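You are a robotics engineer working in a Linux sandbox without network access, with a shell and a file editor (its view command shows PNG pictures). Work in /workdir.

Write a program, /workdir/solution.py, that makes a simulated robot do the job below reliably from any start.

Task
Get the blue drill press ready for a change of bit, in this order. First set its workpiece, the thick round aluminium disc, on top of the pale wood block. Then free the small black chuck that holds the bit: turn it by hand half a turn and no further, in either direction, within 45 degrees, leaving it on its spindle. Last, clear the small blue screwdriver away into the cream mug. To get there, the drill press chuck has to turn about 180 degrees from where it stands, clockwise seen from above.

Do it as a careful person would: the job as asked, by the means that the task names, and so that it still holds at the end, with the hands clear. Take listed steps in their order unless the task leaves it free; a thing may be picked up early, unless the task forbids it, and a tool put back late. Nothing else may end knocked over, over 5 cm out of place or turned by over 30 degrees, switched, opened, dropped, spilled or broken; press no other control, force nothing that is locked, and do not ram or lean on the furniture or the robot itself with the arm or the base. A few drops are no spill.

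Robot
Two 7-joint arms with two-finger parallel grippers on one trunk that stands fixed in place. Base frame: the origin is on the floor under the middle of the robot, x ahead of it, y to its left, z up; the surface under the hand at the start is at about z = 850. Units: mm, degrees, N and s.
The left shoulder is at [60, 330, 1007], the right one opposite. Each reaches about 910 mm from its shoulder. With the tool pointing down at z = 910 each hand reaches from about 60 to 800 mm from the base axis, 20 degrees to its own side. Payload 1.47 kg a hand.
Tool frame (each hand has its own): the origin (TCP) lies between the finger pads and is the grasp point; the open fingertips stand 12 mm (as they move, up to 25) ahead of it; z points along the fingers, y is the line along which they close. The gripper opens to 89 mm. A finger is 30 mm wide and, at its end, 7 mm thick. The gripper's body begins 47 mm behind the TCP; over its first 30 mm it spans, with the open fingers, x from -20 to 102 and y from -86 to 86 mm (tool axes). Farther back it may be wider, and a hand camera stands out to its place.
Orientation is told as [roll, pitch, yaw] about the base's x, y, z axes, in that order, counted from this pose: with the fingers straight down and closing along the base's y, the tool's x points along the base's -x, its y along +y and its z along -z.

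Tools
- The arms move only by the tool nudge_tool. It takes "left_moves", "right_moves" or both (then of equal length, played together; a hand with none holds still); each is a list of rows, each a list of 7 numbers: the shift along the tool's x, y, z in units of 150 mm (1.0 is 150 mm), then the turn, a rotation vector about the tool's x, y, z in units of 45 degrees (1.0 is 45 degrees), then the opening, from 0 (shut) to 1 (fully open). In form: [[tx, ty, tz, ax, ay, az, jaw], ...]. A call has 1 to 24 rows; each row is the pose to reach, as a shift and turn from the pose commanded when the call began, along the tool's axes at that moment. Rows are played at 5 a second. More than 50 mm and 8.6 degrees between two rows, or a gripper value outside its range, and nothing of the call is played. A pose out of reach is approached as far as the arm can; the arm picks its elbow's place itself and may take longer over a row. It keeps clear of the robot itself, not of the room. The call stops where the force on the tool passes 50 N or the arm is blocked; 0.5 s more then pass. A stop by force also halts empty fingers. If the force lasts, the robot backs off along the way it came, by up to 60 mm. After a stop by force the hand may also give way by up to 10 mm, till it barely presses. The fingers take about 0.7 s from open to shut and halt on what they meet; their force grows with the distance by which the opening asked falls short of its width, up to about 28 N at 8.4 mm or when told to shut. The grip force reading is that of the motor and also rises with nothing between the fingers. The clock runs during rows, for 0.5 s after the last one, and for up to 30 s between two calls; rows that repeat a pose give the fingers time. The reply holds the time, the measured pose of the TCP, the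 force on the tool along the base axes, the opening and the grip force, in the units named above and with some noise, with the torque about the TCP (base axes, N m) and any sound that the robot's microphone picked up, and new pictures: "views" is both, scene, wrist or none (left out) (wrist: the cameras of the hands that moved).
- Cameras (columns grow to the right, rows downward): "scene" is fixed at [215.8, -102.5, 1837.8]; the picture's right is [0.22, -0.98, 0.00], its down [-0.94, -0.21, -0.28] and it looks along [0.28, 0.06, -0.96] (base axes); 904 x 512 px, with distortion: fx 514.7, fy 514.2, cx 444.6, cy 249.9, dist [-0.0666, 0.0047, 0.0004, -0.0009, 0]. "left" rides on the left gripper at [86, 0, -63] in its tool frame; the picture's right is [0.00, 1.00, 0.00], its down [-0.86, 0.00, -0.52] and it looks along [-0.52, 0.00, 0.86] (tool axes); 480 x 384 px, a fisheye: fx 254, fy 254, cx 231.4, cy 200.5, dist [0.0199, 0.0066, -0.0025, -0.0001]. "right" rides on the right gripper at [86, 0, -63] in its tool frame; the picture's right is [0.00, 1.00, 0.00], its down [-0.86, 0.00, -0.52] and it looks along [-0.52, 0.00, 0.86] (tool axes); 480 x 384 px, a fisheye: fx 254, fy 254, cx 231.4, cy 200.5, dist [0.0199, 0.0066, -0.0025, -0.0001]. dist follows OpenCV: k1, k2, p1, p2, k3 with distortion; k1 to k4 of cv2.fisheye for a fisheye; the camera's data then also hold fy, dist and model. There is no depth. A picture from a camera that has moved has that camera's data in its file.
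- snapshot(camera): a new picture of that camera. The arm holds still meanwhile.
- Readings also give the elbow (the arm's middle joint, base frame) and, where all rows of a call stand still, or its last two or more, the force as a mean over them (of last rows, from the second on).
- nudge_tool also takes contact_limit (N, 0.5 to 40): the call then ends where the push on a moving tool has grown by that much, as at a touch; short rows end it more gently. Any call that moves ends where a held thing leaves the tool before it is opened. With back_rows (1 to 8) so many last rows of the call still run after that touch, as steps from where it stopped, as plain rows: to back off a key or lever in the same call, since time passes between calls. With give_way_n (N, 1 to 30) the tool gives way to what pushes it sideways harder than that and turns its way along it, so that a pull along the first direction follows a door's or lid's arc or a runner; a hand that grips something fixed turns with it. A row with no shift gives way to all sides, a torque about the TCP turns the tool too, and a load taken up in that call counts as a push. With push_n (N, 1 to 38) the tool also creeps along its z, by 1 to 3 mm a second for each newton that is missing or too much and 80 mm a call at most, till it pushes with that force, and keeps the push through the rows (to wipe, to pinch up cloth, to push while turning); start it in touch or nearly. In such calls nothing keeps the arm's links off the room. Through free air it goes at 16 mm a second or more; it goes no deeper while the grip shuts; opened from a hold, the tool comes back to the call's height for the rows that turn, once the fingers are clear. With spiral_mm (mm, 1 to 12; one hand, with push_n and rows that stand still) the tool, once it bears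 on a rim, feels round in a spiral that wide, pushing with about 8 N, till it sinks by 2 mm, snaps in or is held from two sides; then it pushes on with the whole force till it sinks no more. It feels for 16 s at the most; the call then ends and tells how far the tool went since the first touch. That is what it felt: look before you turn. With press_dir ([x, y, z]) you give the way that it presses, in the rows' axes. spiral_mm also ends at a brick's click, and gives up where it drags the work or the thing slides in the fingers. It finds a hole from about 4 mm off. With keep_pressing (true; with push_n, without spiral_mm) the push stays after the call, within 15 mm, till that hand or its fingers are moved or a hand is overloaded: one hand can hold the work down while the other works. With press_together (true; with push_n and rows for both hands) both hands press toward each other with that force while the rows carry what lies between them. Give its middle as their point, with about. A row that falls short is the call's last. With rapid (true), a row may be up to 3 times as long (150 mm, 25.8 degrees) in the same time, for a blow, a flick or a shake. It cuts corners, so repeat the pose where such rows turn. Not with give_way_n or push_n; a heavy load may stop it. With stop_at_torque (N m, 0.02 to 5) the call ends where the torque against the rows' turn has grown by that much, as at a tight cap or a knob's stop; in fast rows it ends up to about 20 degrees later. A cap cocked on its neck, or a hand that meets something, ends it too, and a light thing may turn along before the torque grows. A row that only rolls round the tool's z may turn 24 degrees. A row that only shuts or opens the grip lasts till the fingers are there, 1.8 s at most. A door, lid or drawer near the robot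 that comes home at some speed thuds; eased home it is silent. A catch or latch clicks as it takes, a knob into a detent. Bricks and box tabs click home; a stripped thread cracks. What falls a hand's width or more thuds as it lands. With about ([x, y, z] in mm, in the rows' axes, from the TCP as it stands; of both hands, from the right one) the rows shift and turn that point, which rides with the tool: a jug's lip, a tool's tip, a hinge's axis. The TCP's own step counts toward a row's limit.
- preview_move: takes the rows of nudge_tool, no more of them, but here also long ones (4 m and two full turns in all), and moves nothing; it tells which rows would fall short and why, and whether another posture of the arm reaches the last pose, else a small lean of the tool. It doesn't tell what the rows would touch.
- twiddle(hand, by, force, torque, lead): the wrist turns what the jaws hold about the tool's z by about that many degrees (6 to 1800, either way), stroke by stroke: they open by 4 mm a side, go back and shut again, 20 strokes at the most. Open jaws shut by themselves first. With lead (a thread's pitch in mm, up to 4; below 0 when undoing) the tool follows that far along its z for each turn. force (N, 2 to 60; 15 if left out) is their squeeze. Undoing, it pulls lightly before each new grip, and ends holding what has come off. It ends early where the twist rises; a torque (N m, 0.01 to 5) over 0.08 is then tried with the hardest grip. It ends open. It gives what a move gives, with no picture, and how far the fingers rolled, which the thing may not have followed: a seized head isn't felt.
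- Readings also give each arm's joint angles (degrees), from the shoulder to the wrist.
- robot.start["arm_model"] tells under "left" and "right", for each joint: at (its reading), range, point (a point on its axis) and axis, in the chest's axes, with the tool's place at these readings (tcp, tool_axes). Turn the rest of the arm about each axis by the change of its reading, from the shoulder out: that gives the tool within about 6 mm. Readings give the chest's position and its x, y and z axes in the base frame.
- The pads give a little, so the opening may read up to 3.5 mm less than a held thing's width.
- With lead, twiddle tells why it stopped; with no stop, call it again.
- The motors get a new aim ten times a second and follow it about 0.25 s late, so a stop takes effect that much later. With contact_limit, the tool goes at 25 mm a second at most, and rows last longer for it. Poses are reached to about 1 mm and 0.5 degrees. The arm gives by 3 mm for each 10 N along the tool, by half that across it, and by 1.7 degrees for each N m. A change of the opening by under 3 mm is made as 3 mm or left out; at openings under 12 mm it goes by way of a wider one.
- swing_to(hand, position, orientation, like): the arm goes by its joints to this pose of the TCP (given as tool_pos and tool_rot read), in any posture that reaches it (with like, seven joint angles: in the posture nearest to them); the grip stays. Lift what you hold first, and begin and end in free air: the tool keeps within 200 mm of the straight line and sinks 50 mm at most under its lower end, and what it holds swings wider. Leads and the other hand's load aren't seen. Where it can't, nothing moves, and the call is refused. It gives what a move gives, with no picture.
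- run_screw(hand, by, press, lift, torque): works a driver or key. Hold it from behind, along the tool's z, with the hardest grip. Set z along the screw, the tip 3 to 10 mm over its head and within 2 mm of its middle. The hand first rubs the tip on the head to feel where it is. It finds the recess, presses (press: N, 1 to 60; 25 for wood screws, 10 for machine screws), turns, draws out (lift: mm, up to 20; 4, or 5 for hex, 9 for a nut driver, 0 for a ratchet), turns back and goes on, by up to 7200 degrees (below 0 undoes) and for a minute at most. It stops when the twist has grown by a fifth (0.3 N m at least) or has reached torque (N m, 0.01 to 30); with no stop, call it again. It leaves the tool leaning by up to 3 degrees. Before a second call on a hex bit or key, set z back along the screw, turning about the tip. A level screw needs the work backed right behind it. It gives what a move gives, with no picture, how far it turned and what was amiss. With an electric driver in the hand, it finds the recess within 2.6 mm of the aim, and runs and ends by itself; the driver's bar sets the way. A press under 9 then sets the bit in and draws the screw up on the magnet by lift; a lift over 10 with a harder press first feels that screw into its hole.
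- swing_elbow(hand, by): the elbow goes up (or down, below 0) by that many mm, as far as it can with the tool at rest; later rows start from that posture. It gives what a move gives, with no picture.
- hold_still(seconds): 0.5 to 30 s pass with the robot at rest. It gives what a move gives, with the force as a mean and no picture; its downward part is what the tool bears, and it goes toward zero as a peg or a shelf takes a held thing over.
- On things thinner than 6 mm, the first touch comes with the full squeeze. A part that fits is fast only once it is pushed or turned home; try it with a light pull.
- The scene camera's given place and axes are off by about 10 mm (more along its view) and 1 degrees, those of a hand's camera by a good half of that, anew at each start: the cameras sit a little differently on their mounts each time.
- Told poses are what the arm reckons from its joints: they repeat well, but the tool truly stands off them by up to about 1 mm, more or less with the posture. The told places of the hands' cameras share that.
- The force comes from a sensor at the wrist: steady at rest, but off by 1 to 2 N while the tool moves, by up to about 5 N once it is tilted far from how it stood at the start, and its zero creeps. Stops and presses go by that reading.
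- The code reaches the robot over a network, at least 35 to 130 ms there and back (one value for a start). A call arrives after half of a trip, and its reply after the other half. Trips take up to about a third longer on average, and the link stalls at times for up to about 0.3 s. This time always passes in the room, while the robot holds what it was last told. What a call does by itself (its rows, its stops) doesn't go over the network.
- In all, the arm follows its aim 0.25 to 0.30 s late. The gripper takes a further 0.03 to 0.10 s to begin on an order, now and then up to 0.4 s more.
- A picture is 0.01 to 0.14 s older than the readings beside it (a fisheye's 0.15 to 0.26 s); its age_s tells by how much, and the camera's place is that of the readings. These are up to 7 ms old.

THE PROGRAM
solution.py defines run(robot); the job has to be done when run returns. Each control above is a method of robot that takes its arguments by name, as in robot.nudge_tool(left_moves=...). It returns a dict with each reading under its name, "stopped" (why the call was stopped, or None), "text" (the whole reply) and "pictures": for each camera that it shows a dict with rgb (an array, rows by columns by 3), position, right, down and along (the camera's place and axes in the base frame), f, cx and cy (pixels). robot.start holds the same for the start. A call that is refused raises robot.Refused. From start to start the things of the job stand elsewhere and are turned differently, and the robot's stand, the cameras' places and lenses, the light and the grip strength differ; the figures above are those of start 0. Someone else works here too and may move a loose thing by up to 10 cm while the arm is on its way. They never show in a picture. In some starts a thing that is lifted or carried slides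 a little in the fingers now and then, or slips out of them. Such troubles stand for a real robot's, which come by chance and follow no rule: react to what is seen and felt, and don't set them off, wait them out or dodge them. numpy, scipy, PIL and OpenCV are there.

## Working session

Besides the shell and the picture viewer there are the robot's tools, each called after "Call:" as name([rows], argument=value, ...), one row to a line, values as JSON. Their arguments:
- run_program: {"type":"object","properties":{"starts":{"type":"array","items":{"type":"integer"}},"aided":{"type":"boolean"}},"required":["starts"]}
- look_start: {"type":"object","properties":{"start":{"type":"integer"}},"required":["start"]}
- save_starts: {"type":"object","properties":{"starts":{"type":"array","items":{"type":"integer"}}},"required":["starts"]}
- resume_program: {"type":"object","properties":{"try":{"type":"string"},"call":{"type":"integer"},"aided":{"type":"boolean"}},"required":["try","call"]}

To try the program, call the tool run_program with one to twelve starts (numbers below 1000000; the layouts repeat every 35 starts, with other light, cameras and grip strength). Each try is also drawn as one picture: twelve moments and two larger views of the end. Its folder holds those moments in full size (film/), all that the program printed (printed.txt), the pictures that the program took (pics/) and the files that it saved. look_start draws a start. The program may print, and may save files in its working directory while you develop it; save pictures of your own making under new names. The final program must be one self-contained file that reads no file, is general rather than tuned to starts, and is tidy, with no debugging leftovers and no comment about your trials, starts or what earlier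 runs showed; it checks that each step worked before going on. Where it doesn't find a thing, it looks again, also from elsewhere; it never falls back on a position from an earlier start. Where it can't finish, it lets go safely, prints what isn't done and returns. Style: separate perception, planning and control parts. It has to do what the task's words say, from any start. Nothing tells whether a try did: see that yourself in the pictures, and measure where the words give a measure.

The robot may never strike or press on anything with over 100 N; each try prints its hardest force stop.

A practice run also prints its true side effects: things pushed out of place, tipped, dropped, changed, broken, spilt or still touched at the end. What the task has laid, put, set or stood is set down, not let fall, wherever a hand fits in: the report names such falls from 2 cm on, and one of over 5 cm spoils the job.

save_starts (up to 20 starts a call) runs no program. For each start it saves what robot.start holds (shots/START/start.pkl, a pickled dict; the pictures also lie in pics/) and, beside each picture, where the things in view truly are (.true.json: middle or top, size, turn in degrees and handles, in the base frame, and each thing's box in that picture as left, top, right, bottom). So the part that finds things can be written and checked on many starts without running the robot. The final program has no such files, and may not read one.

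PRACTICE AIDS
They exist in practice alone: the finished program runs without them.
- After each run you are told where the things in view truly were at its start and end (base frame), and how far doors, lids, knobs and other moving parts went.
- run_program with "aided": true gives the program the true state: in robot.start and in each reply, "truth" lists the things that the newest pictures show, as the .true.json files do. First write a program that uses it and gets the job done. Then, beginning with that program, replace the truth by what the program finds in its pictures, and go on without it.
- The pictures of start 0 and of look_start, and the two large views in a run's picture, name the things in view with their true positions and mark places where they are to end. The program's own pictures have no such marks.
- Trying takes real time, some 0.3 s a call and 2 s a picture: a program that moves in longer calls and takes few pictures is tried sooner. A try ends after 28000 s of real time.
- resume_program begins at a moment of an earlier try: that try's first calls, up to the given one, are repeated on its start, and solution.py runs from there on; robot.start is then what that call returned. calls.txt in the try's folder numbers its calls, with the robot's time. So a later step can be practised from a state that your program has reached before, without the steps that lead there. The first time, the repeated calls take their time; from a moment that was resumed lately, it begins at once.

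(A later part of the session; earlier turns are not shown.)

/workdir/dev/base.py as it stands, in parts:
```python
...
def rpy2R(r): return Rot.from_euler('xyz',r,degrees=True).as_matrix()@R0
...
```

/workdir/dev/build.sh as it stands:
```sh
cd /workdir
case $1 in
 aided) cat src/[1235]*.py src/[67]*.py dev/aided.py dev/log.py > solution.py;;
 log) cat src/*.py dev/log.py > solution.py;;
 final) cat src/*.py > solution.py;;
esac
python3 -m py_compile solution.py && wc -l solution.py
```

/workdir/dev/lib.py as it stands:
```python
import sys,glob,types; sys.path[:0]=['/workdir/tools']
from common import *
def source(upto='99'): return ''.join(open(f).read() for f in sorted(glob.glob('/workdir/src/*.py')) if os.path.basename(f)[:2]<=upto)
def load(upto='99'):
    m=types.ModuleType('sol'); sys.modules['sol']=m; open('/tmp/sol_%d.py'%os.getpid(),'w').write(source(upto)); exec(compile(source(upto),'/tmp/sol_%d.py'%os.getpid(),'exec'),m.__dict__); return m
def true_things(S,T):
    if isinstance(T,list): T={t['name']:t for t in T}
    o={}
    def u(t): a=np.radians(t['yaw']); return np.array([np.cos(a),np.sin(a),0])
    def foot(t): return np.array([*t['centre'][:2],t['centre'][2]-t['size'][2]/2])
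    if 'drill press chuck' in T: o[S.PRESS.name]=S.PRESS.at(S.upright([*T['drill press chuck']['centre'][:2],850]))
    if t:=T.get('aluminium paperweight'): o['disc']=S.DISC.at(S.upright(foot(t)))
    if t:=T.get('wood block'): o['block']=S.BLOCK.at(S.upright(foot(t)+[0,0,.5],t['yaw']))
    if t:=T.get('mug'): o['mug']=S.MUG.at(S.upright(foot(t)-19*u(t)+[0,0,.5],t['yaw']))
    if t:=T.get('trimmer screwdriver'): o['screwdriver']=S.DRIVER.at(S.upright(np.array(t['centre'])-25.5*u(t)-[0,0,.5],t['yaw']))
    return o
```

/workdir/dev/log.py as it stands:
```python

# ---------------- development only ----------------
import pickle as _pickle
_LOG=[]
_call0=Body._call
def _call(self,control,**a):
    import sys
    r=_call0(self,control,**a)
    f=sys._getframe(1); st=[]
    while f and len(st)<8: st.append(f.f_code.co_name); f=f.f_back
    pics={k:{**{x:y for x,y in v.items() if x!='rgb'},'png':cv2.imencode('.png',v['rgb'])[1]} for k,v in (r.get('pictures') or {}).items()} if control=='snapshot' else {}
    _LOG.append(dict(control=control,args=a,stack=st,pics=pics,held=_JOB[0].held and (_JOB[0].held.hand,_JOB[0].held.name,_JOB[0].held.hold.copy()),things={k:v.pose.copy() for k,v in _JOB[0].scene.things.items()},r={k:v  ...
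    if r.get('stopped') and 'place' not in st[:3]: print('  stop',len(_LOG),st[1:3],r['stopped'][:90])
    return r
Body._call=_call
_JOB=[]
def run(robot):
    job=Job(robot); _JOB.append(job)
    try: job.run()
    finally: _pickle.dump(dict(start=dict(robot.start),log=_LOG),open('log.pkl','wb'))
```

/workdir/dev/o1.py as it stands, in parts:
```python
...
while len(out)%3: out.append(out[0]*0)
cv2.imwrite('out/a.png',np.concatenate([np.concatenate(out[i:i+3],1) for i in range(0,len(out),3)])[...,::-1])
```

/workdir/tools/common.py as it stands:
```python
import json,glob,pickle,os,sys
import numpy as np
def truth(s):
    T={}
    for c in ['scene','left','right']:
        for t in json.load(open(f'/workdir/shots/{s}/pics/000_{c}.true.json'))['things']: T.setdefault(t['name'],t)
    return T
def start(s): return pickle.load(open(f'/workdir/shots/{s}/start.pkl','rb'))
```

```bash
cd /workdir && bash dev/build.sh aided
```

```text
1212 solution.py
```

Call:
run_program(starts=[1,2,3,4,5,6,7,8], aided=true)

```text
start 1: the program ran to its end; ended at 246 s after 160 calls; force stops 0; side effects: none; picture: runs/010_start1/film.png
truly, at the start (base frame, mm): aluminium paperweight middle [790.0, -130.0, 897.0], turned 90.0 degrees; wood block middle [627.0, -260.0, 871.0], turned 53.0 degrees; drill press chuck middle [790.0, -130.0, 1002.0], turned to 0.0 degrees (shut 0.0, open 360.0); trimmer screwdriver middle [662.0, -9.0, 856.0], turned 23.0 degrees; mug middle [617.0, 261.0, 897.0], turned -12.0 degrees; drill press power switch middle [739.0, -130.0, 1142.0], turned to -24.0 degrees (shut -24.0, open 24.0); pliers middle [507.0, 232.0, 858.0], turned 95.0 degrees; drill press feed handle middle [752.0, -159.0, 1060.0], slid to -0.0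 (shut 0.0, open 52.0)
truly, at the end (base frame, mm): aluminium paperweight middle [627.0, -258.0, 905.0], turned 82.0 degrees; wood block middle [627.0, -260.0, 871.0], turned 53.0 degrees; drill press chuck middle [790.0, -130.0, 1002.0], turned to 180.3 degrees (shut 0.0, open 360.0); trimmer screwdriver middle [602.0, 263.0, 906.0], turned 109.0 degrees; mug middle [617.0, 261.0, 897.0], turned -12.0 degrees
truly, parts that move: drill press chuck turns from 0 (shut) to 360 (open) degrees: 0 at the start, -0.3 to 180.3 on the way, 180.3 at the end; drill press power switch turns from -24 (shut) to 24 (open) degrees: -24 at the start, -24 to -24 on the way, -24 at the end; drill press feed handle slides from 0 (shut) to 52 (open) mm: -0 at the start, -0 to -0 on the way, -0 at the end; hot air stand heat knob turns from 65 (shut) to 205 (open) degrees: 65 at the start, 65 to 65 on the way, 65 at the end; hot air stand power switch turns from -24 (shut) to 24 (open) degrees: -24 at the start, -24 to -24 on the way, -24 at the end; soldering station heat knob turns from 65 (shut) to 205 (open) degrees: 65 at the start, 65 to 65 on the way, 65 at the end
  moved disc [-30.  -1.   0.] 62
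move_disc: the disc or something near it has moved
  moved screwdriver [ 10. -18. -35.] 156
Done.

start 2: the program ran to its end; ended at 234 s after 151 calls; force stops 0; side effects: none; picture: runs/010_start2/film.png
truly, at the start (base frame, mm): aluminium paperweight middle [640.0, 20.0, 897.0], turned 90.0 degrees; wood block middle [435.0, -195.0, 871.0], turned 162.0 degrees; drill press chuck middle [640.0, 20.0, 1002.0], turned to 0.0 degrees (shut 0.0, open 360.0); trimmer screwdriver middle [356.0, -43.0, 856.0], turned 23.0 degrees; mug middle [494.0, 406.0, 897.0], turned 11.0 degrees; drill press power switch middle [588.0, 20.0, 1142.0], turned to -24.0 degrees (shut -24.0, open 24.0); drill press feed handle middle [602.0, -10.0, 1060.0], slid to -0.0 (shut 0.0, open 52.0); jack adapter middle [529.0, 245.0, 854.0], turned 127.0 degrees
truly, at the end (base frame, mm): aluminium paperweight middle [434.0, -194.0, 905.0], turned 50.0 degrees; wood block middle [435.0, -195.0, 871.0], turned 162.0 degrees; drill press chuck middle [640.0, 20.0, 1002.0], turned to 169.9 degrees (shut 0.0, open 360.0); trimmer screwdriver middle [476.0, 404.0, 906.0], turned -120.0 degrees; mug middle [494.0, 406.0, 897.0], turned 11.0 degrees; wire offcut middle [401.0, 480.0, 852.0], turned -105.0 degrees; brass tip cleaner middle [480.0, 540.0, 870.0], turned 90.0 degrees; pliers middle [358.0, 382.0, 858.0], turned 95.0 degrees; soldering iron cord middle [489.0, 699.0, 858.0]; soldering iron middle [574.0, 630.0, 895.0], turned 0.0 degrees
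truly, parts that move: drill press chuck turns from 0 (shut) to 360 (open) degrees: 0 at the start, -10.2 to 169.9 on the way, 169.9 at the end; drill press power switch turns from -24 (shut) to 24 (open) degrees: -24 at the start, -24 to -24 on the way, -24 at the end; drill press feed handle slides from 0 (shut) to 52 (open) mm: -0 at the start, -0 to -0 on the way, -0 at the end; hot air stand heat knob turns from 65 (shut) to 205 (open) degrees: 65 at the start, 65 to 65 on the way, 65 at the end; hot air stand power switch turns from -24 (shut) to 24 (open) degrees: -24 at the start, -24 to -24 on the way, -24 at the end
  moved screwdriver [  9.  17. -35.] 148
Done.

start 3: the program ran to its end; ended at 206 s after 147 calls; force stops 0; side effects: none; picture: runs/010_start3/film.png
truly, at the start (base frame, mm): aluminium paperweight middle [640.0, -130.0, 897.0], turned 90.0 degrees; wood block middle [444.0, -334.0, 871.0], turned 120.0 degrees; drill press chuck middle [640.0, -130.0, 1002.0], turned to 0.0 degrees (shut 0.0, open 360.0); trimmer screwdriver middle [481.0, -147.0, 856.0], turned -145.0 degrees; mug middle [506.0, 262.0, 897.0], turned 155.0 degrees; drill press power switch middle [588.0, -130.0, 1142.0], turned to -24.0 degrees (shut -24.0, open 24.0); drill press feed handle middle [602.0, -160.0, 1060.0], slid to -0.0 (shut 0.0, open 52.0); pliers middle [358.0, 232.0, 858.0], turned 95.0 degrees; jack adapter middle [529.0, 95.0, 854.0], turned 127.0 degrees; wire offcut middle [401.0, 330.0, 852.0], turned -105.0 degrees
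truly, at the end (base frame, mm): aluminium paperweight middle [444.0, -335.0, 905.0], turned 49.0 degrees; wood block middle [444.0, -334.0, 871.0], turned 120.0 degrees; drill press chuck middle [640.0, -130.0, 1002.0], turned to 189.2 degrees (shut 0.0, open 360.0); trimmer screwdriver middle [526.0, 256.0, 906.0], turned -94.0 degrees; mug middle [506.0, 263.0, 897.0], turned 154.0 degrees; duster middle [352.0, 703.0, 851.0], its own corners [[420.0, 628.0, 851.0], [414.0, 776.0, 852.0], [287.0, 775.0, 851.0], [293.0, 627.0, 851.0]], 100% lying open; soldering iron cord middle [489.0, 549.0, 858.0]; board holder middle [500.0, 710.0, 877.0], turned -90.0 degrees
truly, parts that move: drill press chuck turns from 0 (shut) to 360 (open) degrees: 0 at the start, 0 to 189.5 on the way, 189.2 at the end; drill press power switch turns from -24 (shut) to 24 (open) degrees: -24 at the start, -24 to -24 on the way, -24 at the end; drill press feed handle slides from 0 (shut) to 52 (open) mm: -0 at the start, -0 to -0 on the way, -0 at the end; hot air stand heat knob turns from 65 (shut) to 205 (open) degrees: 65 at the start, 65 to 65 on the way, 65 at the end; hot air stand power switch turns from -24 (shut) to 24 (open) degrees: -24 at the start, -24 to -24 on the way, -24 at the end; soldering station heat knob turns from 65 (shut) to 205 (open) degrees: 65 at the start, 65 to 65 on the way, 65 at the end
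  moved screwdriver [  5.   4. -31.] 141
Done.

start 4: the program ran to its end; ended at 267 s after 173 calls; force stops 0; side effects: none; picture: runs/010_start4/film.png
truly, at the start (base frame, mm): aluminium paperweight middle [790.0, -130.0, 897.0], turned 90.0 degrees; wood block middle [551.0, -290.0, 871.0], turned 83.0 degrees; drill press chuck middle [790.0, -130.0, 1002.0], turned to 0.0 degrees (shut 0.0, open 360.0); trimmer screwdriver middle [718.0, 10.0, 856.0], turned -174.0 degrees; mug middle [652.0, 246.0, 897.0], turned 95.0 degrees; drill press power switch middle [739.0, -130.0, 1142.0], turned to -24.0 degrees (shut -24.0, open 24.0); pliers middle [507.0, 232.0, 858.0], turned 95.0 degrees; drill press feed handle middle [752.0, -159.0, 1060.0], slid to -0.0 (shut 0.0, open 52.0)
truly, at the end (base frame, mm): aluminium paperweight middle [551.0, -290.0, 905.0], turned 49.0 degrees; wood block middle [551.0, -290.0, 871.0], turned 83.0 degrees; drill press chuck middle [790.0, -130.0, 1002.0], turned to 180.2 degrees (shut 0.0, open 360.0); trimmer screwdriver middle [652.0, 232.0, 907.0], turned -120.0 degrees; mug middle [652.0, 246.0, 897.0], turned 95.0 degrees
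truly, parts that move: drill press chuck turns from 0 (shut) to 360 (open) degrees: 0 at the start, 0 to 180.2 on the way, 180.2 at the end; drill press power switch turns from -24 (shut) to 24 (open) degrees: -24 at the start, -24 to -24 on the way, -24 at the end; drill press feed handle slides from 0 (shut) to 52 (open) mm: -0 at the start, -0 to -0 on the way, -0 at the end; hot air stand heat knob turns from 65 (shut) to 205 (open) degrees: 65 at the start, 65 to 65 on the way, 65 at the end; hot air stand power switch turns from -24 (shut) to 24 (open) degrees: -24 at the start, -24 to -24 on the way, -24 at the end; soldering station heat knob turns from 65 (shut) to 205 (open) degrees: 65 at the start, 65 to 65 on the way, 65 at the end
  moved screwdriver [  3.  14. -31.] 169
Done.

start 5: the program ran to its end; ended at 253 s after 178 calls; force stops 0; side effects: none; picture: runs/010_start5/film.png
truly, at the start (base frame, mm): aluminium paperweight middle [790.0, -130.0, 897.0], turned 90.0 degrees; wood block middle [680.0, -276.0, 873.0], turned -159.0 degrees; drill press chuck middle [790.0, -130.0, 1002.0], turned to 0.0 degrees (shut 0.0, open 360.0); trimmer screwdriver middle [600.0, -154.0, 856.0], turned 145.0 degrees; mug middle [604.0, 227.0, 897.0], turned -95.0 degrees; pliers middle [507.0, 232.0, 858.0], turned 95.0 degrees; drill press power switch middle [739.0, -130.0, 1142.0], turned to -24.0 degrees (shut -24.0, open 24.0); drill press feed handle middle [752.0, -159.0, 1060.0], slid to -0.0 (shut 0.0, open 52.0)
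truly, at the end (base frame, mm): aluminium paperweight middle [680.0, -276.0, 906.0], turned 179.0 degrees; wood block middle [680.0, -276.0, 873.0], turned -159.0 degrees; drill press chuck middle [790.0, -130.0, 1002.0], turned to 175.5 degrees (shut 0.0, open 360.0); trimmer screwdriver middle [605.0, 249.0, 907.0], turned -143.0 degrees; mug middle [604.0, 227.0, 897.0], turned -95.0 degrees
truly, parts that move: drill press chuck turns from 0 (shut) to 360 (open) degrees: 0 at the start, -4.8 to 175.5 on the way, 175.5 at the end; drill press power switch turns from -24 (shut) to 24 (open) degrees: -24 at the start, -24 to -24 on the way, -24 at the end; drill press feed handle slides from 0 (shut) to 52 (open) mm: -0 at the start, -0 to -0 on the way, -0 at the end; hot air stand heat knob turns from 65 (shut) to 205 (open) degrees: 65 at the start, 65 to 65 on the way, 65 at the end; hot air stand power switch turns from -24 (shut) to 24 (open) degrees: -24 at the start, -24 to -24 on the way, -24 at the end
  moved screwdriver [  7.  11. -31.] 173
Done.

start 6: the program ran to its end; ended at 210 s after 145 calls; force stops 0; side effects: none; picture: runs/010_start6/film.png
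truly, at the start (base frame, mm): aluminium paperweight middle [640.0, -180.0, 897.0], turned 90.0 degrees; wood block middle [428.0, -196.0, 871.0], turned 113.0 degrees; drill press chuck middle [640.0, -180.0, 1002.0], turned to 0.0 degrees (shut 0.0, open 360.0); trimmer screwdriver middle [430.0, -35.0, 856.0], turned 80.0 degrees; mug middle [469.0, 139.0, 897.0], turned -91.0 degrees; drill press power switch middle [589.0, -180.0, 1142.0], turned to -24.0 degrees (shut -24.0, open 24.0); drill press feed handle middle [602.0, -209.0, 1060.0], slid to -0.0 (shut 0.0, open 52.0); pliers middle [357.0, 182.0, 858.0], turned 95.0 degrees
truly, at the end (base frame, mm): aluminium paperweight middle [428.0, -196.0, 905.0], turned 99.0 degrees; wood block middle [428.0, -196.0, 871.0], turned 113.0 degrees; drill press chuck middle [640.0, -180.0, 1002.0], turned to 164.7 degrees (shut 0.0, open 360.0); trimmer screwdriver middle [471.0, 161.0, 907.0], turned -178.0 degrees; mug middle [469.0, 139.0, 897.0], turned -91.0 degrees
truly, parts that move: drill press chuck turns from 0 (shut) to 360 (open) degrees: 0 at the start, -0.8 to 164.7 on the way, 164.7 at the end; drill press power switch turns from -24 (shut) to 24 (open) degrees: -24 at the start, -24 to -24 on the way, -24 at the end; drill press feed handle slides from 0 (shut) to 52 (open) mm: -0 at the start, -0 to -0 on the way, -0 at the end; hot air stand heat knob turns from 65 (shut) to 205 (open) degrees: 65 at the start, 65 to 65 on the way, 65 at the end; hot air stand power switch turns from -24 (shut) to 24 (open) degrees: -24 at the start, -24 to -24 on the way, -24 at the end; soldering station heat knob turns from 65 (shut) to 205 (open) degrees: 65 at the start, 65 to 65 on the way, 65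 at the end
  moved screwdriver [ 12.   4. -34.] 140
Done.

start 7: the program ran to its end; ended at 218 s after 145 calls; force stops 0; side effects: none; picture: runs/010_start7/film.png
truly, at the start (base frame, mm): aluminium paperweight middle [640.0, -180.0, 897.0], turned 90.0 degrees; wood block middle [350.0, -337.0, 871.0], turned -175.0 degrees; drill press chuck middle [640.0, -180.0, 1002.0], turned to 0.0 degrees (shut 0.0, open 360.0); trimmer screwdriver middle [458.0, 16.0, 856.0], turned 116.0 degrees; mug middle [485.0, 151.0, 897.0], turned 162.0 degrees; drill press power switch middle [589.0, -180.0, 1142.0], turned to -24.0 degrees (shut -24.0, open 24.0); drill press feed handle middle [602.0, -209.0, 1060.0], slid to -0.0 (shut 0.0, open 52.0); pliers middle [357.0, 182.0, 858.0], turned 95.0 degrees; jack adapter middle [529.0, 45.0, 854.0], turned 127.0 degrees
truly, at the end (base frame, mm): aluminium paperweight middle [351.0, -337.0, 905.0], turned 65.0 degrees; wood block middle [350.0, -337.0, 871.0], turned -175.0 degrees; drill press chuck middle [640.0, -180.0, 1002.0], turned to 164.0 degrees (shut 0.0, open 360.0); trimmer screwdriver middle [503.0, 150.0, 907.0], turned -170.0 degrees; mug middle [485.0, 151.0, 897.0], turned 162.0 degrees; duster middle [351.0, 653.0, 851.0], its own corners [[420.0, 578.0, 851.0], [414.0, 726.0, 852.0], [286.0, 725.0, 851.0], [293.0, 577.0, 851.0]], 100% lying open; board holder middle [500.0, 660.0, 877.0], turned -90.0 degrees; soldering iron cord middle [489.0, 499.0, 858.0]
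truly, parts that move: drill press chuck turns from 0 (shut) to 360 (open) degrees: 0 at the start, 0 to 164.1 on the way, 164 at the end; drill press power switch turns from -24 (shut) to 24 (open) degrees: -24 at the start, -24 to -24 on the way, -24 at the end; drill press feed handle slides from 0 (shut) to 52 (open) mm: -0 at the start, -0 to -0 on the way, -0 at the end; hot air stand heat knob turns from 65 (shut) to 205 (open) degrees: 65 at the start, 65 to 65 on the way, 65 at the end; hot air stand power switch turns from -24 (shut) to 24 (open) degrees: -24 at the start, -24 to -24 on the way, -24 at the end; soldering station heat knob turns from 65 (shut) to 205 (open) degrees: 65 at the start, 65 to 65 on the way, 65 at the end; top pedestal drawer slides from 0 (shut) to 455 (open) mm: 0 at the start, 0 to 0 on the way, 0 at the end
  moved disc [ 1.  0. -6.] 69
  moved screwdriver [  9.   9. -31.] 140
Done.

start 8: the program ran to its end; ended at 282 s after 187 calls; force stops 0; side effects: puck tipped; picture: runs/010_start8/film.png
truly, at the start (base frame, mm): aluminium paperweight middle [740.0, -80.0, 897.0], turned 90.0 degrees; wood block middle [589.0, -291.0, 871.0], turned -19.0 degrees; drill press chuck middle [740.0, -80.0, 1002.0], turned to 0.0 degrees (shut 0.0, open 360.0); trimmer screwdriver middle [428.0, -73.0, 856.0], turned -63.0 degrees; mug middle [603.0, 252.0, 897.0], turned 90.0 degrees; drill press power switch middle [688.0, -80.0, 1142.0], turned to -24.0 degrees (shut -24.0, open 24.0); pliers middle [457.0, 282.0, 858.0], turned 95.0 degrees; drill press feed handle middle [702.0, -109.0, 1060.0], slid to -0.0 (shut 0.0, open 52.0); jack adapter middle [629.0, 145.0, 854.0], turned 127.0 degrees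; wire offcut middle [501.0, 381.0, 852.0], turned -105.0 degrees
truly, at the end (base frame, mm): aluminium paperweight middle [588.0, -289.0, 905.0], turned 92.0 degrees; wood block middle [589.0, -291.0, 871.0], turned -19.0 degrees; drill press chuck middle [740.0, -80.0, 1002.0], turned to 180.0 degrees (shut 0.0, open 360.0); trimmer screwdriver middle [606.0, 235.0, 906.0], turned -108.0 degrees; mug middle [603.0, 252.0, 897.0], turned 90.0 degrees; duster middle [451.0, 753.0, 851.0], its own corners [[520.0, 678.0, 851.0], [514.0, 826.0, 852.0], [386.0, 825.0, 851.0], [393.0, 677.0, 851.0]], 100% lying open
truly, parts that move: drill press chuck turns from 0 (shut) to 360 (open) degrees: 0 at the start, -0.3 to 180 on the way, 180 at the end; drill press power switch turns from -24 (shut) to 24 (open) degrees: -24 at the start, -24 to -24 on the way, -24 at the end; drill press feed handle slides from 0 (shut) to 52 (open) mm: -0 at the start, -0 to -0 on the way, -0 at the end; hot air stand heat knob turns from 65 (shut) to 205 (open) degrees: 65 at the start, 65 to 65 on the way, 65 at the end; hot air stand power switch turns from -24 (shut) to 24 (open) degrees: -24 at the start, -24 to -24 on the way, -24 at the end; top pedestal drawer slides from 0 (shut) to 455 (open) mm: 0 at the start, 0 to 0 on the way, 0 at the end
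  stop 66 ['travel', 'enter'] stopped (right hand): the held thing left the tool; the commanded pose is now the measured
move_disc: the right arm did not take a posture (stopped (right hand): the held thing left the tool; the commanded pose is now the measured one)
  stop 81 ['travel', 'enter'] stopped (right hand): the held thing left the tool; the commanded pose is now the measured
move_disc: the right arm did not take a posture (stopped (right hand): the held thing left the tool; the commanded pose is now the measured one)
  moved disc [58. 51.  0.] 91
move_disc: the disc or something near it has moved
  moved screwdriver [  9.  19. -38.] 182
Done.
```

```bash
cd /workdir; cat > dev/th.py <<'E'
from lib import *; from base import rpy2R
np.set_printoptions(precision=1,suppress=True,linewidth=220)
L=pickle.load(open(sys.argv[1]+'/log.pkl','rb')); a,b=int(sys.argv[2]),int(sys.argv[3]); name=sys.argv[4]; h='right'; pt=0
for i,l in enumerate(L['log']):
    r=l['r']; A=l['args']
    if l['control']=='nudge_tool': h=[k for k in A if k.endswith('moves')][0][:-6]
    if l['control']=='swing_to': h=A['hand']
    if a<=i+1<=b:
        t=[t for t in r.get('truth',[]) if name in t['name']]; t=t[0] if t else None; R=rpy2R(r[h+'_tool_rot'])
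        print(i+1,l['control'][:5],l['stack'][1],f"{r['time']-pt:.1f}s",h[0],np.array(r[h+'_tool_pos']),'o',r[h+'_opening'],r[h+'_grasp_force'],t and (t['centre'],t.get('tilt'),t.get('yaw'),(np.array(t['centre'])-r[h+'_tool_pos'])@R),(r['stopped'] or '')[22:50],[x for x in r['text'].split('\n') if 'sound' in x or 'hear' in x])
    pt=r['time']
E
python3 dev/th.py runs/010_start8 50 106 paperweight | sed 's/array//'; python3 dev/th.py runs/010_start7 55 70 paperweight | sed 's/array//'
```

```text
50 swing travel 1.8s l [ 219.9  599.4 1199.7] o 88.8 0.1 ([740.0, -80.0, 897.0], 0, 90.0, ([ 678.9, -518.5,  306.6]))  []
51 nudge travel 1.7s r [ 219.9 -600.3 1200.1] o 78.0 0.1 ([740.0, -80.0, 897.0], 0, 90.0, ([710.6, 189.7, 303.4]))  []
52 swing travel 1.7s r [ 467.3 -451.5 1223. ] o 78.0 0.0 ([740.0, -80.0, 897.0], 0, 90.0, ([490.1, 241.7, 141.6]))  []
53 swing travel 1.5s r [ 538.8  -76.4 1178.1] o 78.0 0.0 ([740.0, -80.0, 897.0], 0, 90.0, ([121. ,  20.9, 323.2]))  []
54 swing travel 1.4s r [629.8 -39.3 986.4] o 78.0 0.1 ([740.0, -80.0, 897.0], 0, 90.0, ([ -7.3,  -0.6, 147.4]))  []
55 hold_ picture 1.1s r [630.  -39.4 987.1] o 78.0 0.1 ([740.0, -80.0, 897.0], 0, 90.0, ([ -6.6,  -0.7, 147.7]))  []
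56 snaps add_views 0.0s r [630.  -39.4 987.1] o 78.0 0.1 ([740.0, -80.0, 897.0], 0, 90.0, ([ -6.6,  -0.7, 147.7]))  []
57 snaps add_views 0.0s r [630.  -39.4 987.1] o 78.0 0.1 ([740.0, -80.0, 897.0], 0, 90.0, ([ -6.6,  -0.7, 147.7]))  []
58 nudge reach 2.2s r [700.4 -65.6 950.7] o 78.0 0.2 ([740.0, -80.0, 897.0], 0, 90.0, ([13.9, -0.1, 66.8]))  []
59 hold_ picture 1.1s r [700.4 -65.7 950.8] o 78.0 0.1 ([740.0, -80.0, 897.0], 0, 90.0, ([14. ,  0. , 66.9]))  []
60 snaps add_views 0.0s r [700.4 -65.7 950.8] o 78.0 0.1 ([740.0, -80.0, 897.0], 0, 90.0, ([14. ,  0. , 66.9]))  []
61 snaps add_views 0.0s r [700.4 -65.7 950.8] o 78.0 0.1 ([740.0, -80.0, 897.0], 0, 90.0, ([14. ,  0. , 66.9]))  []
62 nudge reach 2.9s r [733.1 -77.4 916.3] o 78.0 0.1 ([740.0, -80.0, 897.0], 0, 90.0, ([10. , -0.1, 18.1]))  []
63 nudge pick 2.0s r [733.1 -77.2 916.6] o 51.2 27.3 ([740.0, -79.0, 897.0], 0, 90.0, ([10.4,  0.7, 18.1]))  []
64 nudge reach 3.1s r [639.  -43.3 961.1] o 51.2 28.7 ([646.0, -45.0, 941.0], 0, 90.0, ([10.8,  0.8, 18.4]))  []
65 swing travel 1.9s r [500.6  -1.5 939.6] o 50.4 0.1 ([504.0, 9.0, 867.0], 8, 98.0, ([46.6,  1.1, 56.8]))  []
66 swing travel 0.7s r [500.6  -1.5 938.4] o 0.0 20.6 ([505.0, 11.0, 862.0], 0, 93.0, ([48.6,  2.6, 60.4])) the held thing left the tool []
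67 hold_ picture 1.1s r [500.6  -1.5 938.5] o 0.0 20.3 ([505.0, 11.0, 862.0], 0, 93.0, ([48.6,  2.6, 60.5]))  []
68 snaps add_views 0.0s r [500.6  -1.5 938.5] o 0.0 20.3 ([505.0, 11.0, 862.0], 0, 93.0, ([48.6,  2.6, 60.5]))  []
69 nudge travel 5.3s r [500.6  -1.5 938.5] o 78.0 0.1 ([505.0, 11.0, 862.0], 0, 93.0, ([48.6,  2.6, 60.5]))  []
70 swing travel 1.7s r [405.3  47.4 952.5] o 78.0 0.1 ([505.0, 11.0, 862.0], 0, 93.0, ([-57.9,  -0.7, 126.9]))  []
71 hold_ picture 1.1s r [405.8  47.  952.4] o 78.0 0.2 ([505.0, 11.0, 862.0], 0, 93.0, ([-57.4,  -0.3, 126.5]))  []
72 snaps add_views 0.0s r [405.8  47.  952.4] o 78.0 0.2 ([505.0, 11.0, 862.0], 0, 93.0, ([-57.4,  -0.3, 126.5]))  []
73 snaps add_views 0.0s r [405.8  47.  952.4] o 78.0 0.2 ([505.0, 11.0, 862.0], 0, 93.0, ([-57.4,  -0.3, 126.5]))  []
74 nudge reach 2.3s r [490.9  15.8 928. ] o 78.0 0.0 ([505.0, 11.0, 862.0], 0, 93.0, ([14.3,  0.4, 66.1]))  []
75 hold_ picture 1.2s r [490.6  15.9 928.1] o 78.0 0.2 ([505.0, 11.0, 862.0], 0, 93.0, ([14.2,  0.4, 66.3]))  []
76 snaps add_views 0.0s r [490.6  15.9 928.1] o 78.0 0.2 ([505.0, 11.0, 862.0], 0, 93.0, ([14.2,  0.4, 66.3]))  []
77 snaps add_views 0.0s r [490.6  15.9 928.1] o 78.0 0.2 ([505.0, 11.0, 862.0], 0, 93.0, ([14.2,  0.4, 66.3]))  []
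78 nudge reach 2.9s r [508.9  10.3 882.2] o 78.0 0.1 ([505.0, 11.0, 862.0], 0, 93.0, ([12.1, -0.6, 16.7]))  []
79 nudge pick 1.4s r [508.7   9.6 882.4] o 51.7 28.3 ([505.0, 11.0, 862.0], 0, 93.0, ([12.2,  0.1, 16.8]))  []
80 nudge reach 3.1s r [415.1  43.7 927.6] o 51.7 28.0 ([411.0, 45.0, 907.0], 0, 93.0, ([12.6, -0.1, 16.9]))  []
81 swing travel 2.3s r [ 511.4 -289.4 1024.6] o 0.0 22.4 ([451.0, -239.0, 865.0], 174, 140.0, ([157.2,  25.5,  79.4])) the held thing left the tool []
82 hold_ picture 1.1s r [ 511.6 -287.5 1024.1] o 0.0 22.4 ([452.0, -239.0, 862.0], 180, 99.0, ([157.1,  25.9,  82.6]))  []
83 snaps add_views 0.0s r [ 511.6 -287.5 1024.1] o 0.0 22.4 ([452.0, -239.0, 862.0], 180, 99.0, ([157.1,  25.9,  82.6]))  []
84 nudge travel 5.1s r [ 511.6 -287.5 1024.1] o 78.0 0.1 ([452.0, -239.0, 862.0], 180, 99.0, ([157.1,  25.9,  82.6]))  []
85 swing travel 1.6s r [ 398.6 -147.1  952.9] o 78.0 0.0 ([452.0, -239.0, 862.0], 180, 99.0, ([-57.7,  -0.3, 127.4]))  []
86 hold_ picture 1.1s r [ 399.  -147.3  953. ] o 78.0 0.0 ([452.0, -239.0, 862.0], 180, 99.0, ([-57.5,  -0.3, 127.2]))  []
87 snaps add_views 0.0s r [ 399.  -147.3  953. ] o 78.0 0.0 ([452.0, -239.0, 862.0], 180, 99.0, ([-57.5,  -0.3, 127.2]))  []
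88 snaps add_views 0.0s r [ 399.  -147.3  953. ] o 78.0 0.0 ([452.0, -239.0, 862.0], 180, 99.0, ([-57.5,  -0.3, 127.2]))  []
89 nudge reach 2.3s r [ 444.5 -226.2  927.8] o 78.0 0.1 ([510.0, -188.0, 862.0], 180, 96.0, ([27.9, 75.9, 59.5]))  []
90 hold_ picture 1.1s r [ 444.4 -225.8  927.9] o 78.0 0.0 ([510.0, -188.0, 862.0], 180, 96.0, ([27.7, 75.7, 59.8]))  []
91 snaps add_views 0.0s r [ 444.4 -225.8  927.9] o 78.0 0.0 ([510.0, -188.0, 862.0], 180, 96.0, ([27.7, 75.7, 59.8]))  []
92 snaps add_views 0.0s r [ 444.4 -225.8  927.9] o 78.0 0.0 ([510.0, -188.0, 862.0], 180, 96.0, ([27.7, 75.7, 59.8]))  []
93 nudge back_out 4.7s r [ 398.8 -147.5  952.8] o 78.0 0.1 ([510.0, -188.0, 862.0], 180, 96.0, ([-43.9,  75.9, 120.7]))  []
94 swing travel 4.1s r [ 442.2 -107.1  952.4] o 78.0 0.1 ([510.0, -188.0, 862.0], 180, 96.0, ([-57.7,   0.2, 126.4]))  []
95 hold_ picture 1.1s r [ 442.1 -107.7  952.8] o 78.0 0.0 ([510.0, -188.0, 862.0], 180, 96.0, ([-57.2,   0.6, 126.6]))  []
96 snaps add_views 0.0s r [ 442.1 -107.7  952.8] o 78.0 0.0 ([510.0, -188.0, 862.0], 180, 96.0, ([-57.2,   0.6, 126.6]))  []
97 snaps add_views 0.0s r [ 442.1 -107.7  952.8] o 78.0 0.0 ([510.0, -188.0, 862.0], 180, 96.0, ([-57.2,   0.6, 126.6]))  []
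98 nudge reach 2.4s r [ 500.7 -176.8  928.5] o 78.0 0.1 ([510.0, -188.0, 862.0], 180, 96.0, ([14.8, -0. , 66.4]))  []
99 hold_ picture 1.1s r [ 500.5 -176.5  928.6] o 78.0 0.1 ([510.0, -188.0, 862.0], 180, 96.0, ([14.5, -0.1, 66.7]))  []
100 snaps add_views 0.0s r [ 500.5 -176.5  928.6] o 78.0 0.1 ([510.0, -188.0, 862.0], 180, 96.0, ([14.5, -0.1, 66.7]))  []
101 snaps add_views 0.0s r [ 500.5 -176.5  928.6] o 78.0 0.1 ([510.0, -188.0, 862.0], 180, 96.0, ([14.5, -0.1, 66.7]))  []
102 nudge reach 2.9s r [ 512.7 -191.7  882.8] o 78.0 0.0 ([510.0, -188.0, 862.0], 180, 96.0, ([12.9,  0.3, 16.9]))  []
103 nudge pick 1.5s r [ 512.8 -191.2  882.7] o 51.9 28.1 ([510.0, -188.0, 862.0], 180, 96.0, ([12.6, -0.1, 17. ]))  []
104 nudge reach 3.0s r [ 448.2 -114.2  928. ] o 51.9 28.0 ([445.0, -111.0, 907.0], 180, 96.0, ([12.9, -0.4, 17.2]))  []
105 swing travel 2.7s r [ 476.8 -285.9  978. ] o 51.2 26.4 ([471.0, -280.0, 958.0], 173, 79.0, ([14.4, -0.3, 16.2]))  []
106 swing travel 1.1s r [ 579.2 -276.  1001.8] o 51.2 26.2 ([576.0, -271.0, 981.0], 179, 92.0, ([14.2,  0.8, 16.3]))  []
55 snaps add_views 0.0s l [ 600.4 -165.7  950.6] o 78.1 0.0 ([640.0, -180.0, 897.0], 0, 90.0, ([13.9,  0.3, 66.7]))  []
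56 snaps add_views 0.0s l [ 600.4 -165.7  950.6] o 78.1 0.0 ([640.0, -180.0, 897.0], 0, 90.0, ([13.9,  0.3, 66.7]))  []
57 nudge reach 2.9s l [ 632.9 -178.   917. ] o 78.1 0.1 ([640.0, -180.0, 897.0], 0, 90.0, ([10.6,  0.6, 18.5]))  []
58 nudge pick 1.8s l [ 633.2 -177.5  916.9] o 51.1 21.2 ([640.0, -179.0, 897.0], 0, 90.0, ([10.8,  1. , 18.1]))  []
59 nudge reach 3.1s l [ 539.7 -142.9  961.4] o 51.1 20.8 ([547.0, -145.0, 941.0], 0, 90.0, ([10.7,  0.6, 18.9]))  []
60 swing travel 1.6s l [ 315.4 -307.6  987.7] o 50.0 19.1 ([321.0, -312.0, 964.0], 6, 65.0, ([13.5,  0.3, 20.7]))  []
61 hold_ picture 1.1s l [ 315.4 -307.7  987.2] o 50.0 19.7 ([321.0, -312.0, 963.0], 6, 65.0, ([13.9,  0.4, 21. ]))  []
62 snaps add_views 0.0s l [ 315.4 -307.7  987.2] o 50.0 19.7 ([321.0, -312.0, 963.0], 6, 65.0, ([13.9,  0.4, 21. ]))  []
63 snaps add_views 0.0s l [ 315.4 -307.7  987.2] o 50.0 19.7 ([321.0, -312.0, 963.0], 6, 65.0, ([13.9,  0.4, 21. ]))  []
64 nudge reach 3.4s l [ 344.  -332.1  939. ] o 50.0 19.8 ([350.0, -337.0, 915.0], 6, 65.0, ([13.3,  0.2, 21.4]))  []
65 nudge place 2.5s l [ 344.8 -332.5  931.2] o 50.0 19.7 ([351.0, -337.0, 907.0], 6, 65.0, ([13.6,  0.6, 21.5]))  hand): the force on the too []
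66 nudge place 1.4s l [ 344.1 -332.1  931.1] o 75.5 0.0 ([351.0, -337.0, 905.0], 0, 65.0, ([14.5,  0.7, 23.3]))  []
67 nudge reach 3.2s l [ 285.7 -282.6 1034.8] o 75.5 0.1 ([351.0, -337.0, 905.0], 0, 65.0, ([ 44.5,   0.8, 148.6]))  []
68 hold_ picture 1.1s l [ 285.7 -282.9 1034.8] o 75.5 0.1 ([351.0, -337.0, 905.0], 0, 65.0, ([ 44.7,   1. , 148.5]))  []
69 snaps add_views 0.0s l [ 285.7 -282.9 1034.8] o 75.5 0.1 ([351.0, -337.0, 905.0], 0, 65.0, ([ 44.7,   1. , 148.5]))  []
70 snaps add_views 0.0s l [ 285.7 -282.9 1034.8] o 75.5 0.1 ([351.0, -337.0, 905.0], 0, 65.0, ([ 44.7,   1. , 148.5]))  []
```

View /workdir/runs/010_start8/film.png

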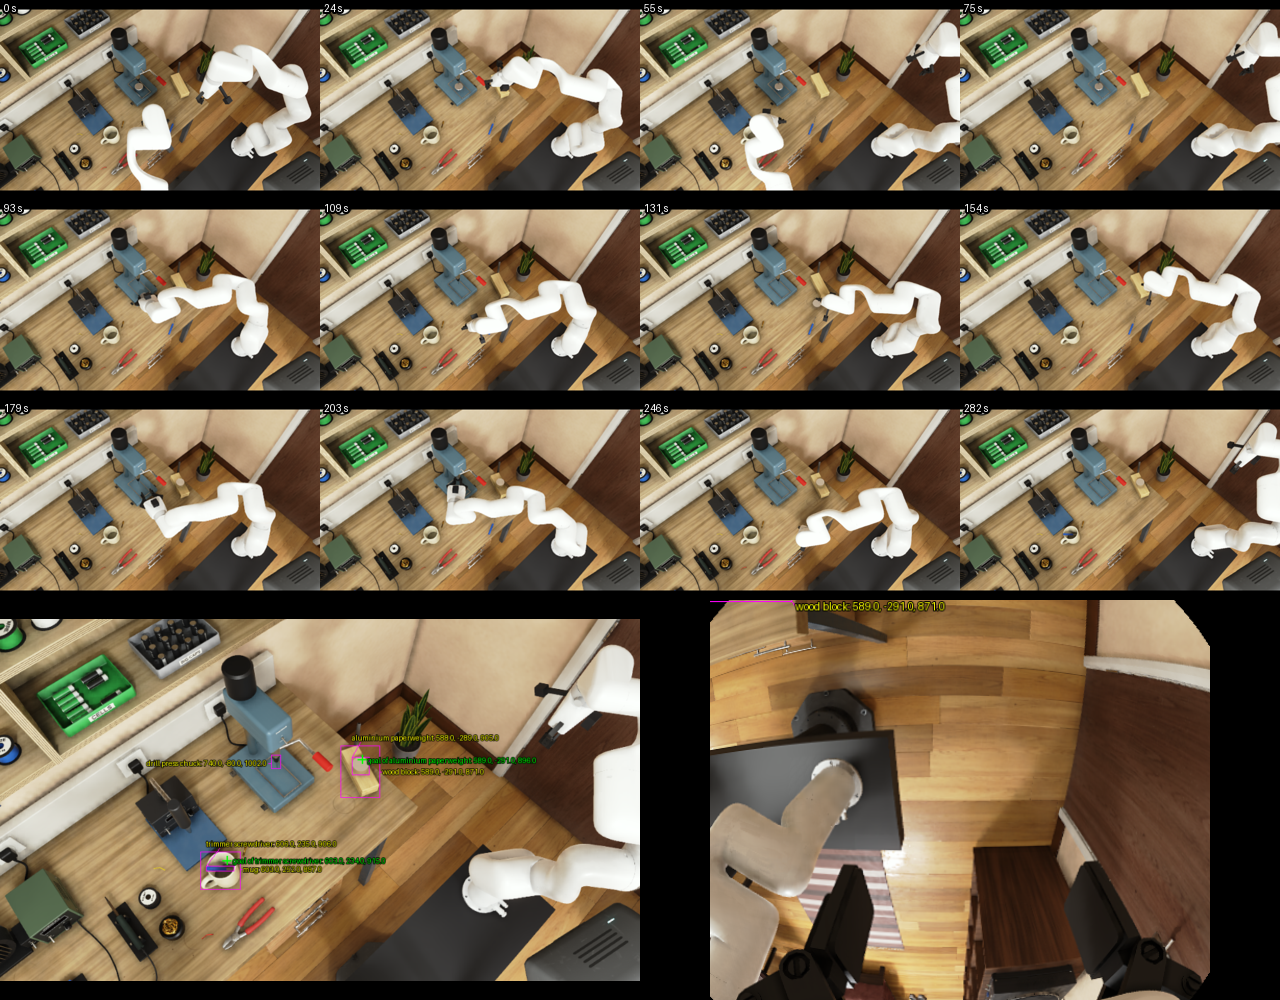

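```bash
cd /workdir && cat > dev/pm.py <<'E'
from lib import *; import cv2
L=pickle.load(open(sys.argv[1]+'/log.pkl','rb')); a,b=(int(sys.argv[2]),int(sys.argv[3])) if len(sys.argv)>2 else (0,9999); ims=[]
for i,l in enumerate(L['log']):
    for c,p in l['pics'].items():
        if c!='scene' and a<=i+1<=b:
            im=cv2.imdecode(p['png'],1); im=np.ascontiguousarray(im[::-1,::-1] if p['down'][2]>0 or p['along'][2]<-.95 else im); cv2.putText(im,f"{i+1} {c[0]} {[s for s in l['stack'] if s in('survey','pick','place','turn_chuck','move_disc','stow_driver')][0]}",(5,375),0,.6,(0,255,0),2); ims.append(im)
while len(ims)%4: ims.append(ims[0]*0)
cv2.imwrite('out/a.png',np.concatenate([np.concatenate(ims[i:i+4],1) for i in range(0,len(ims),4)])[...,::-1])
E
python3 dev/pm.py runs/010_start8 55 999
```

```text
(no output)
```

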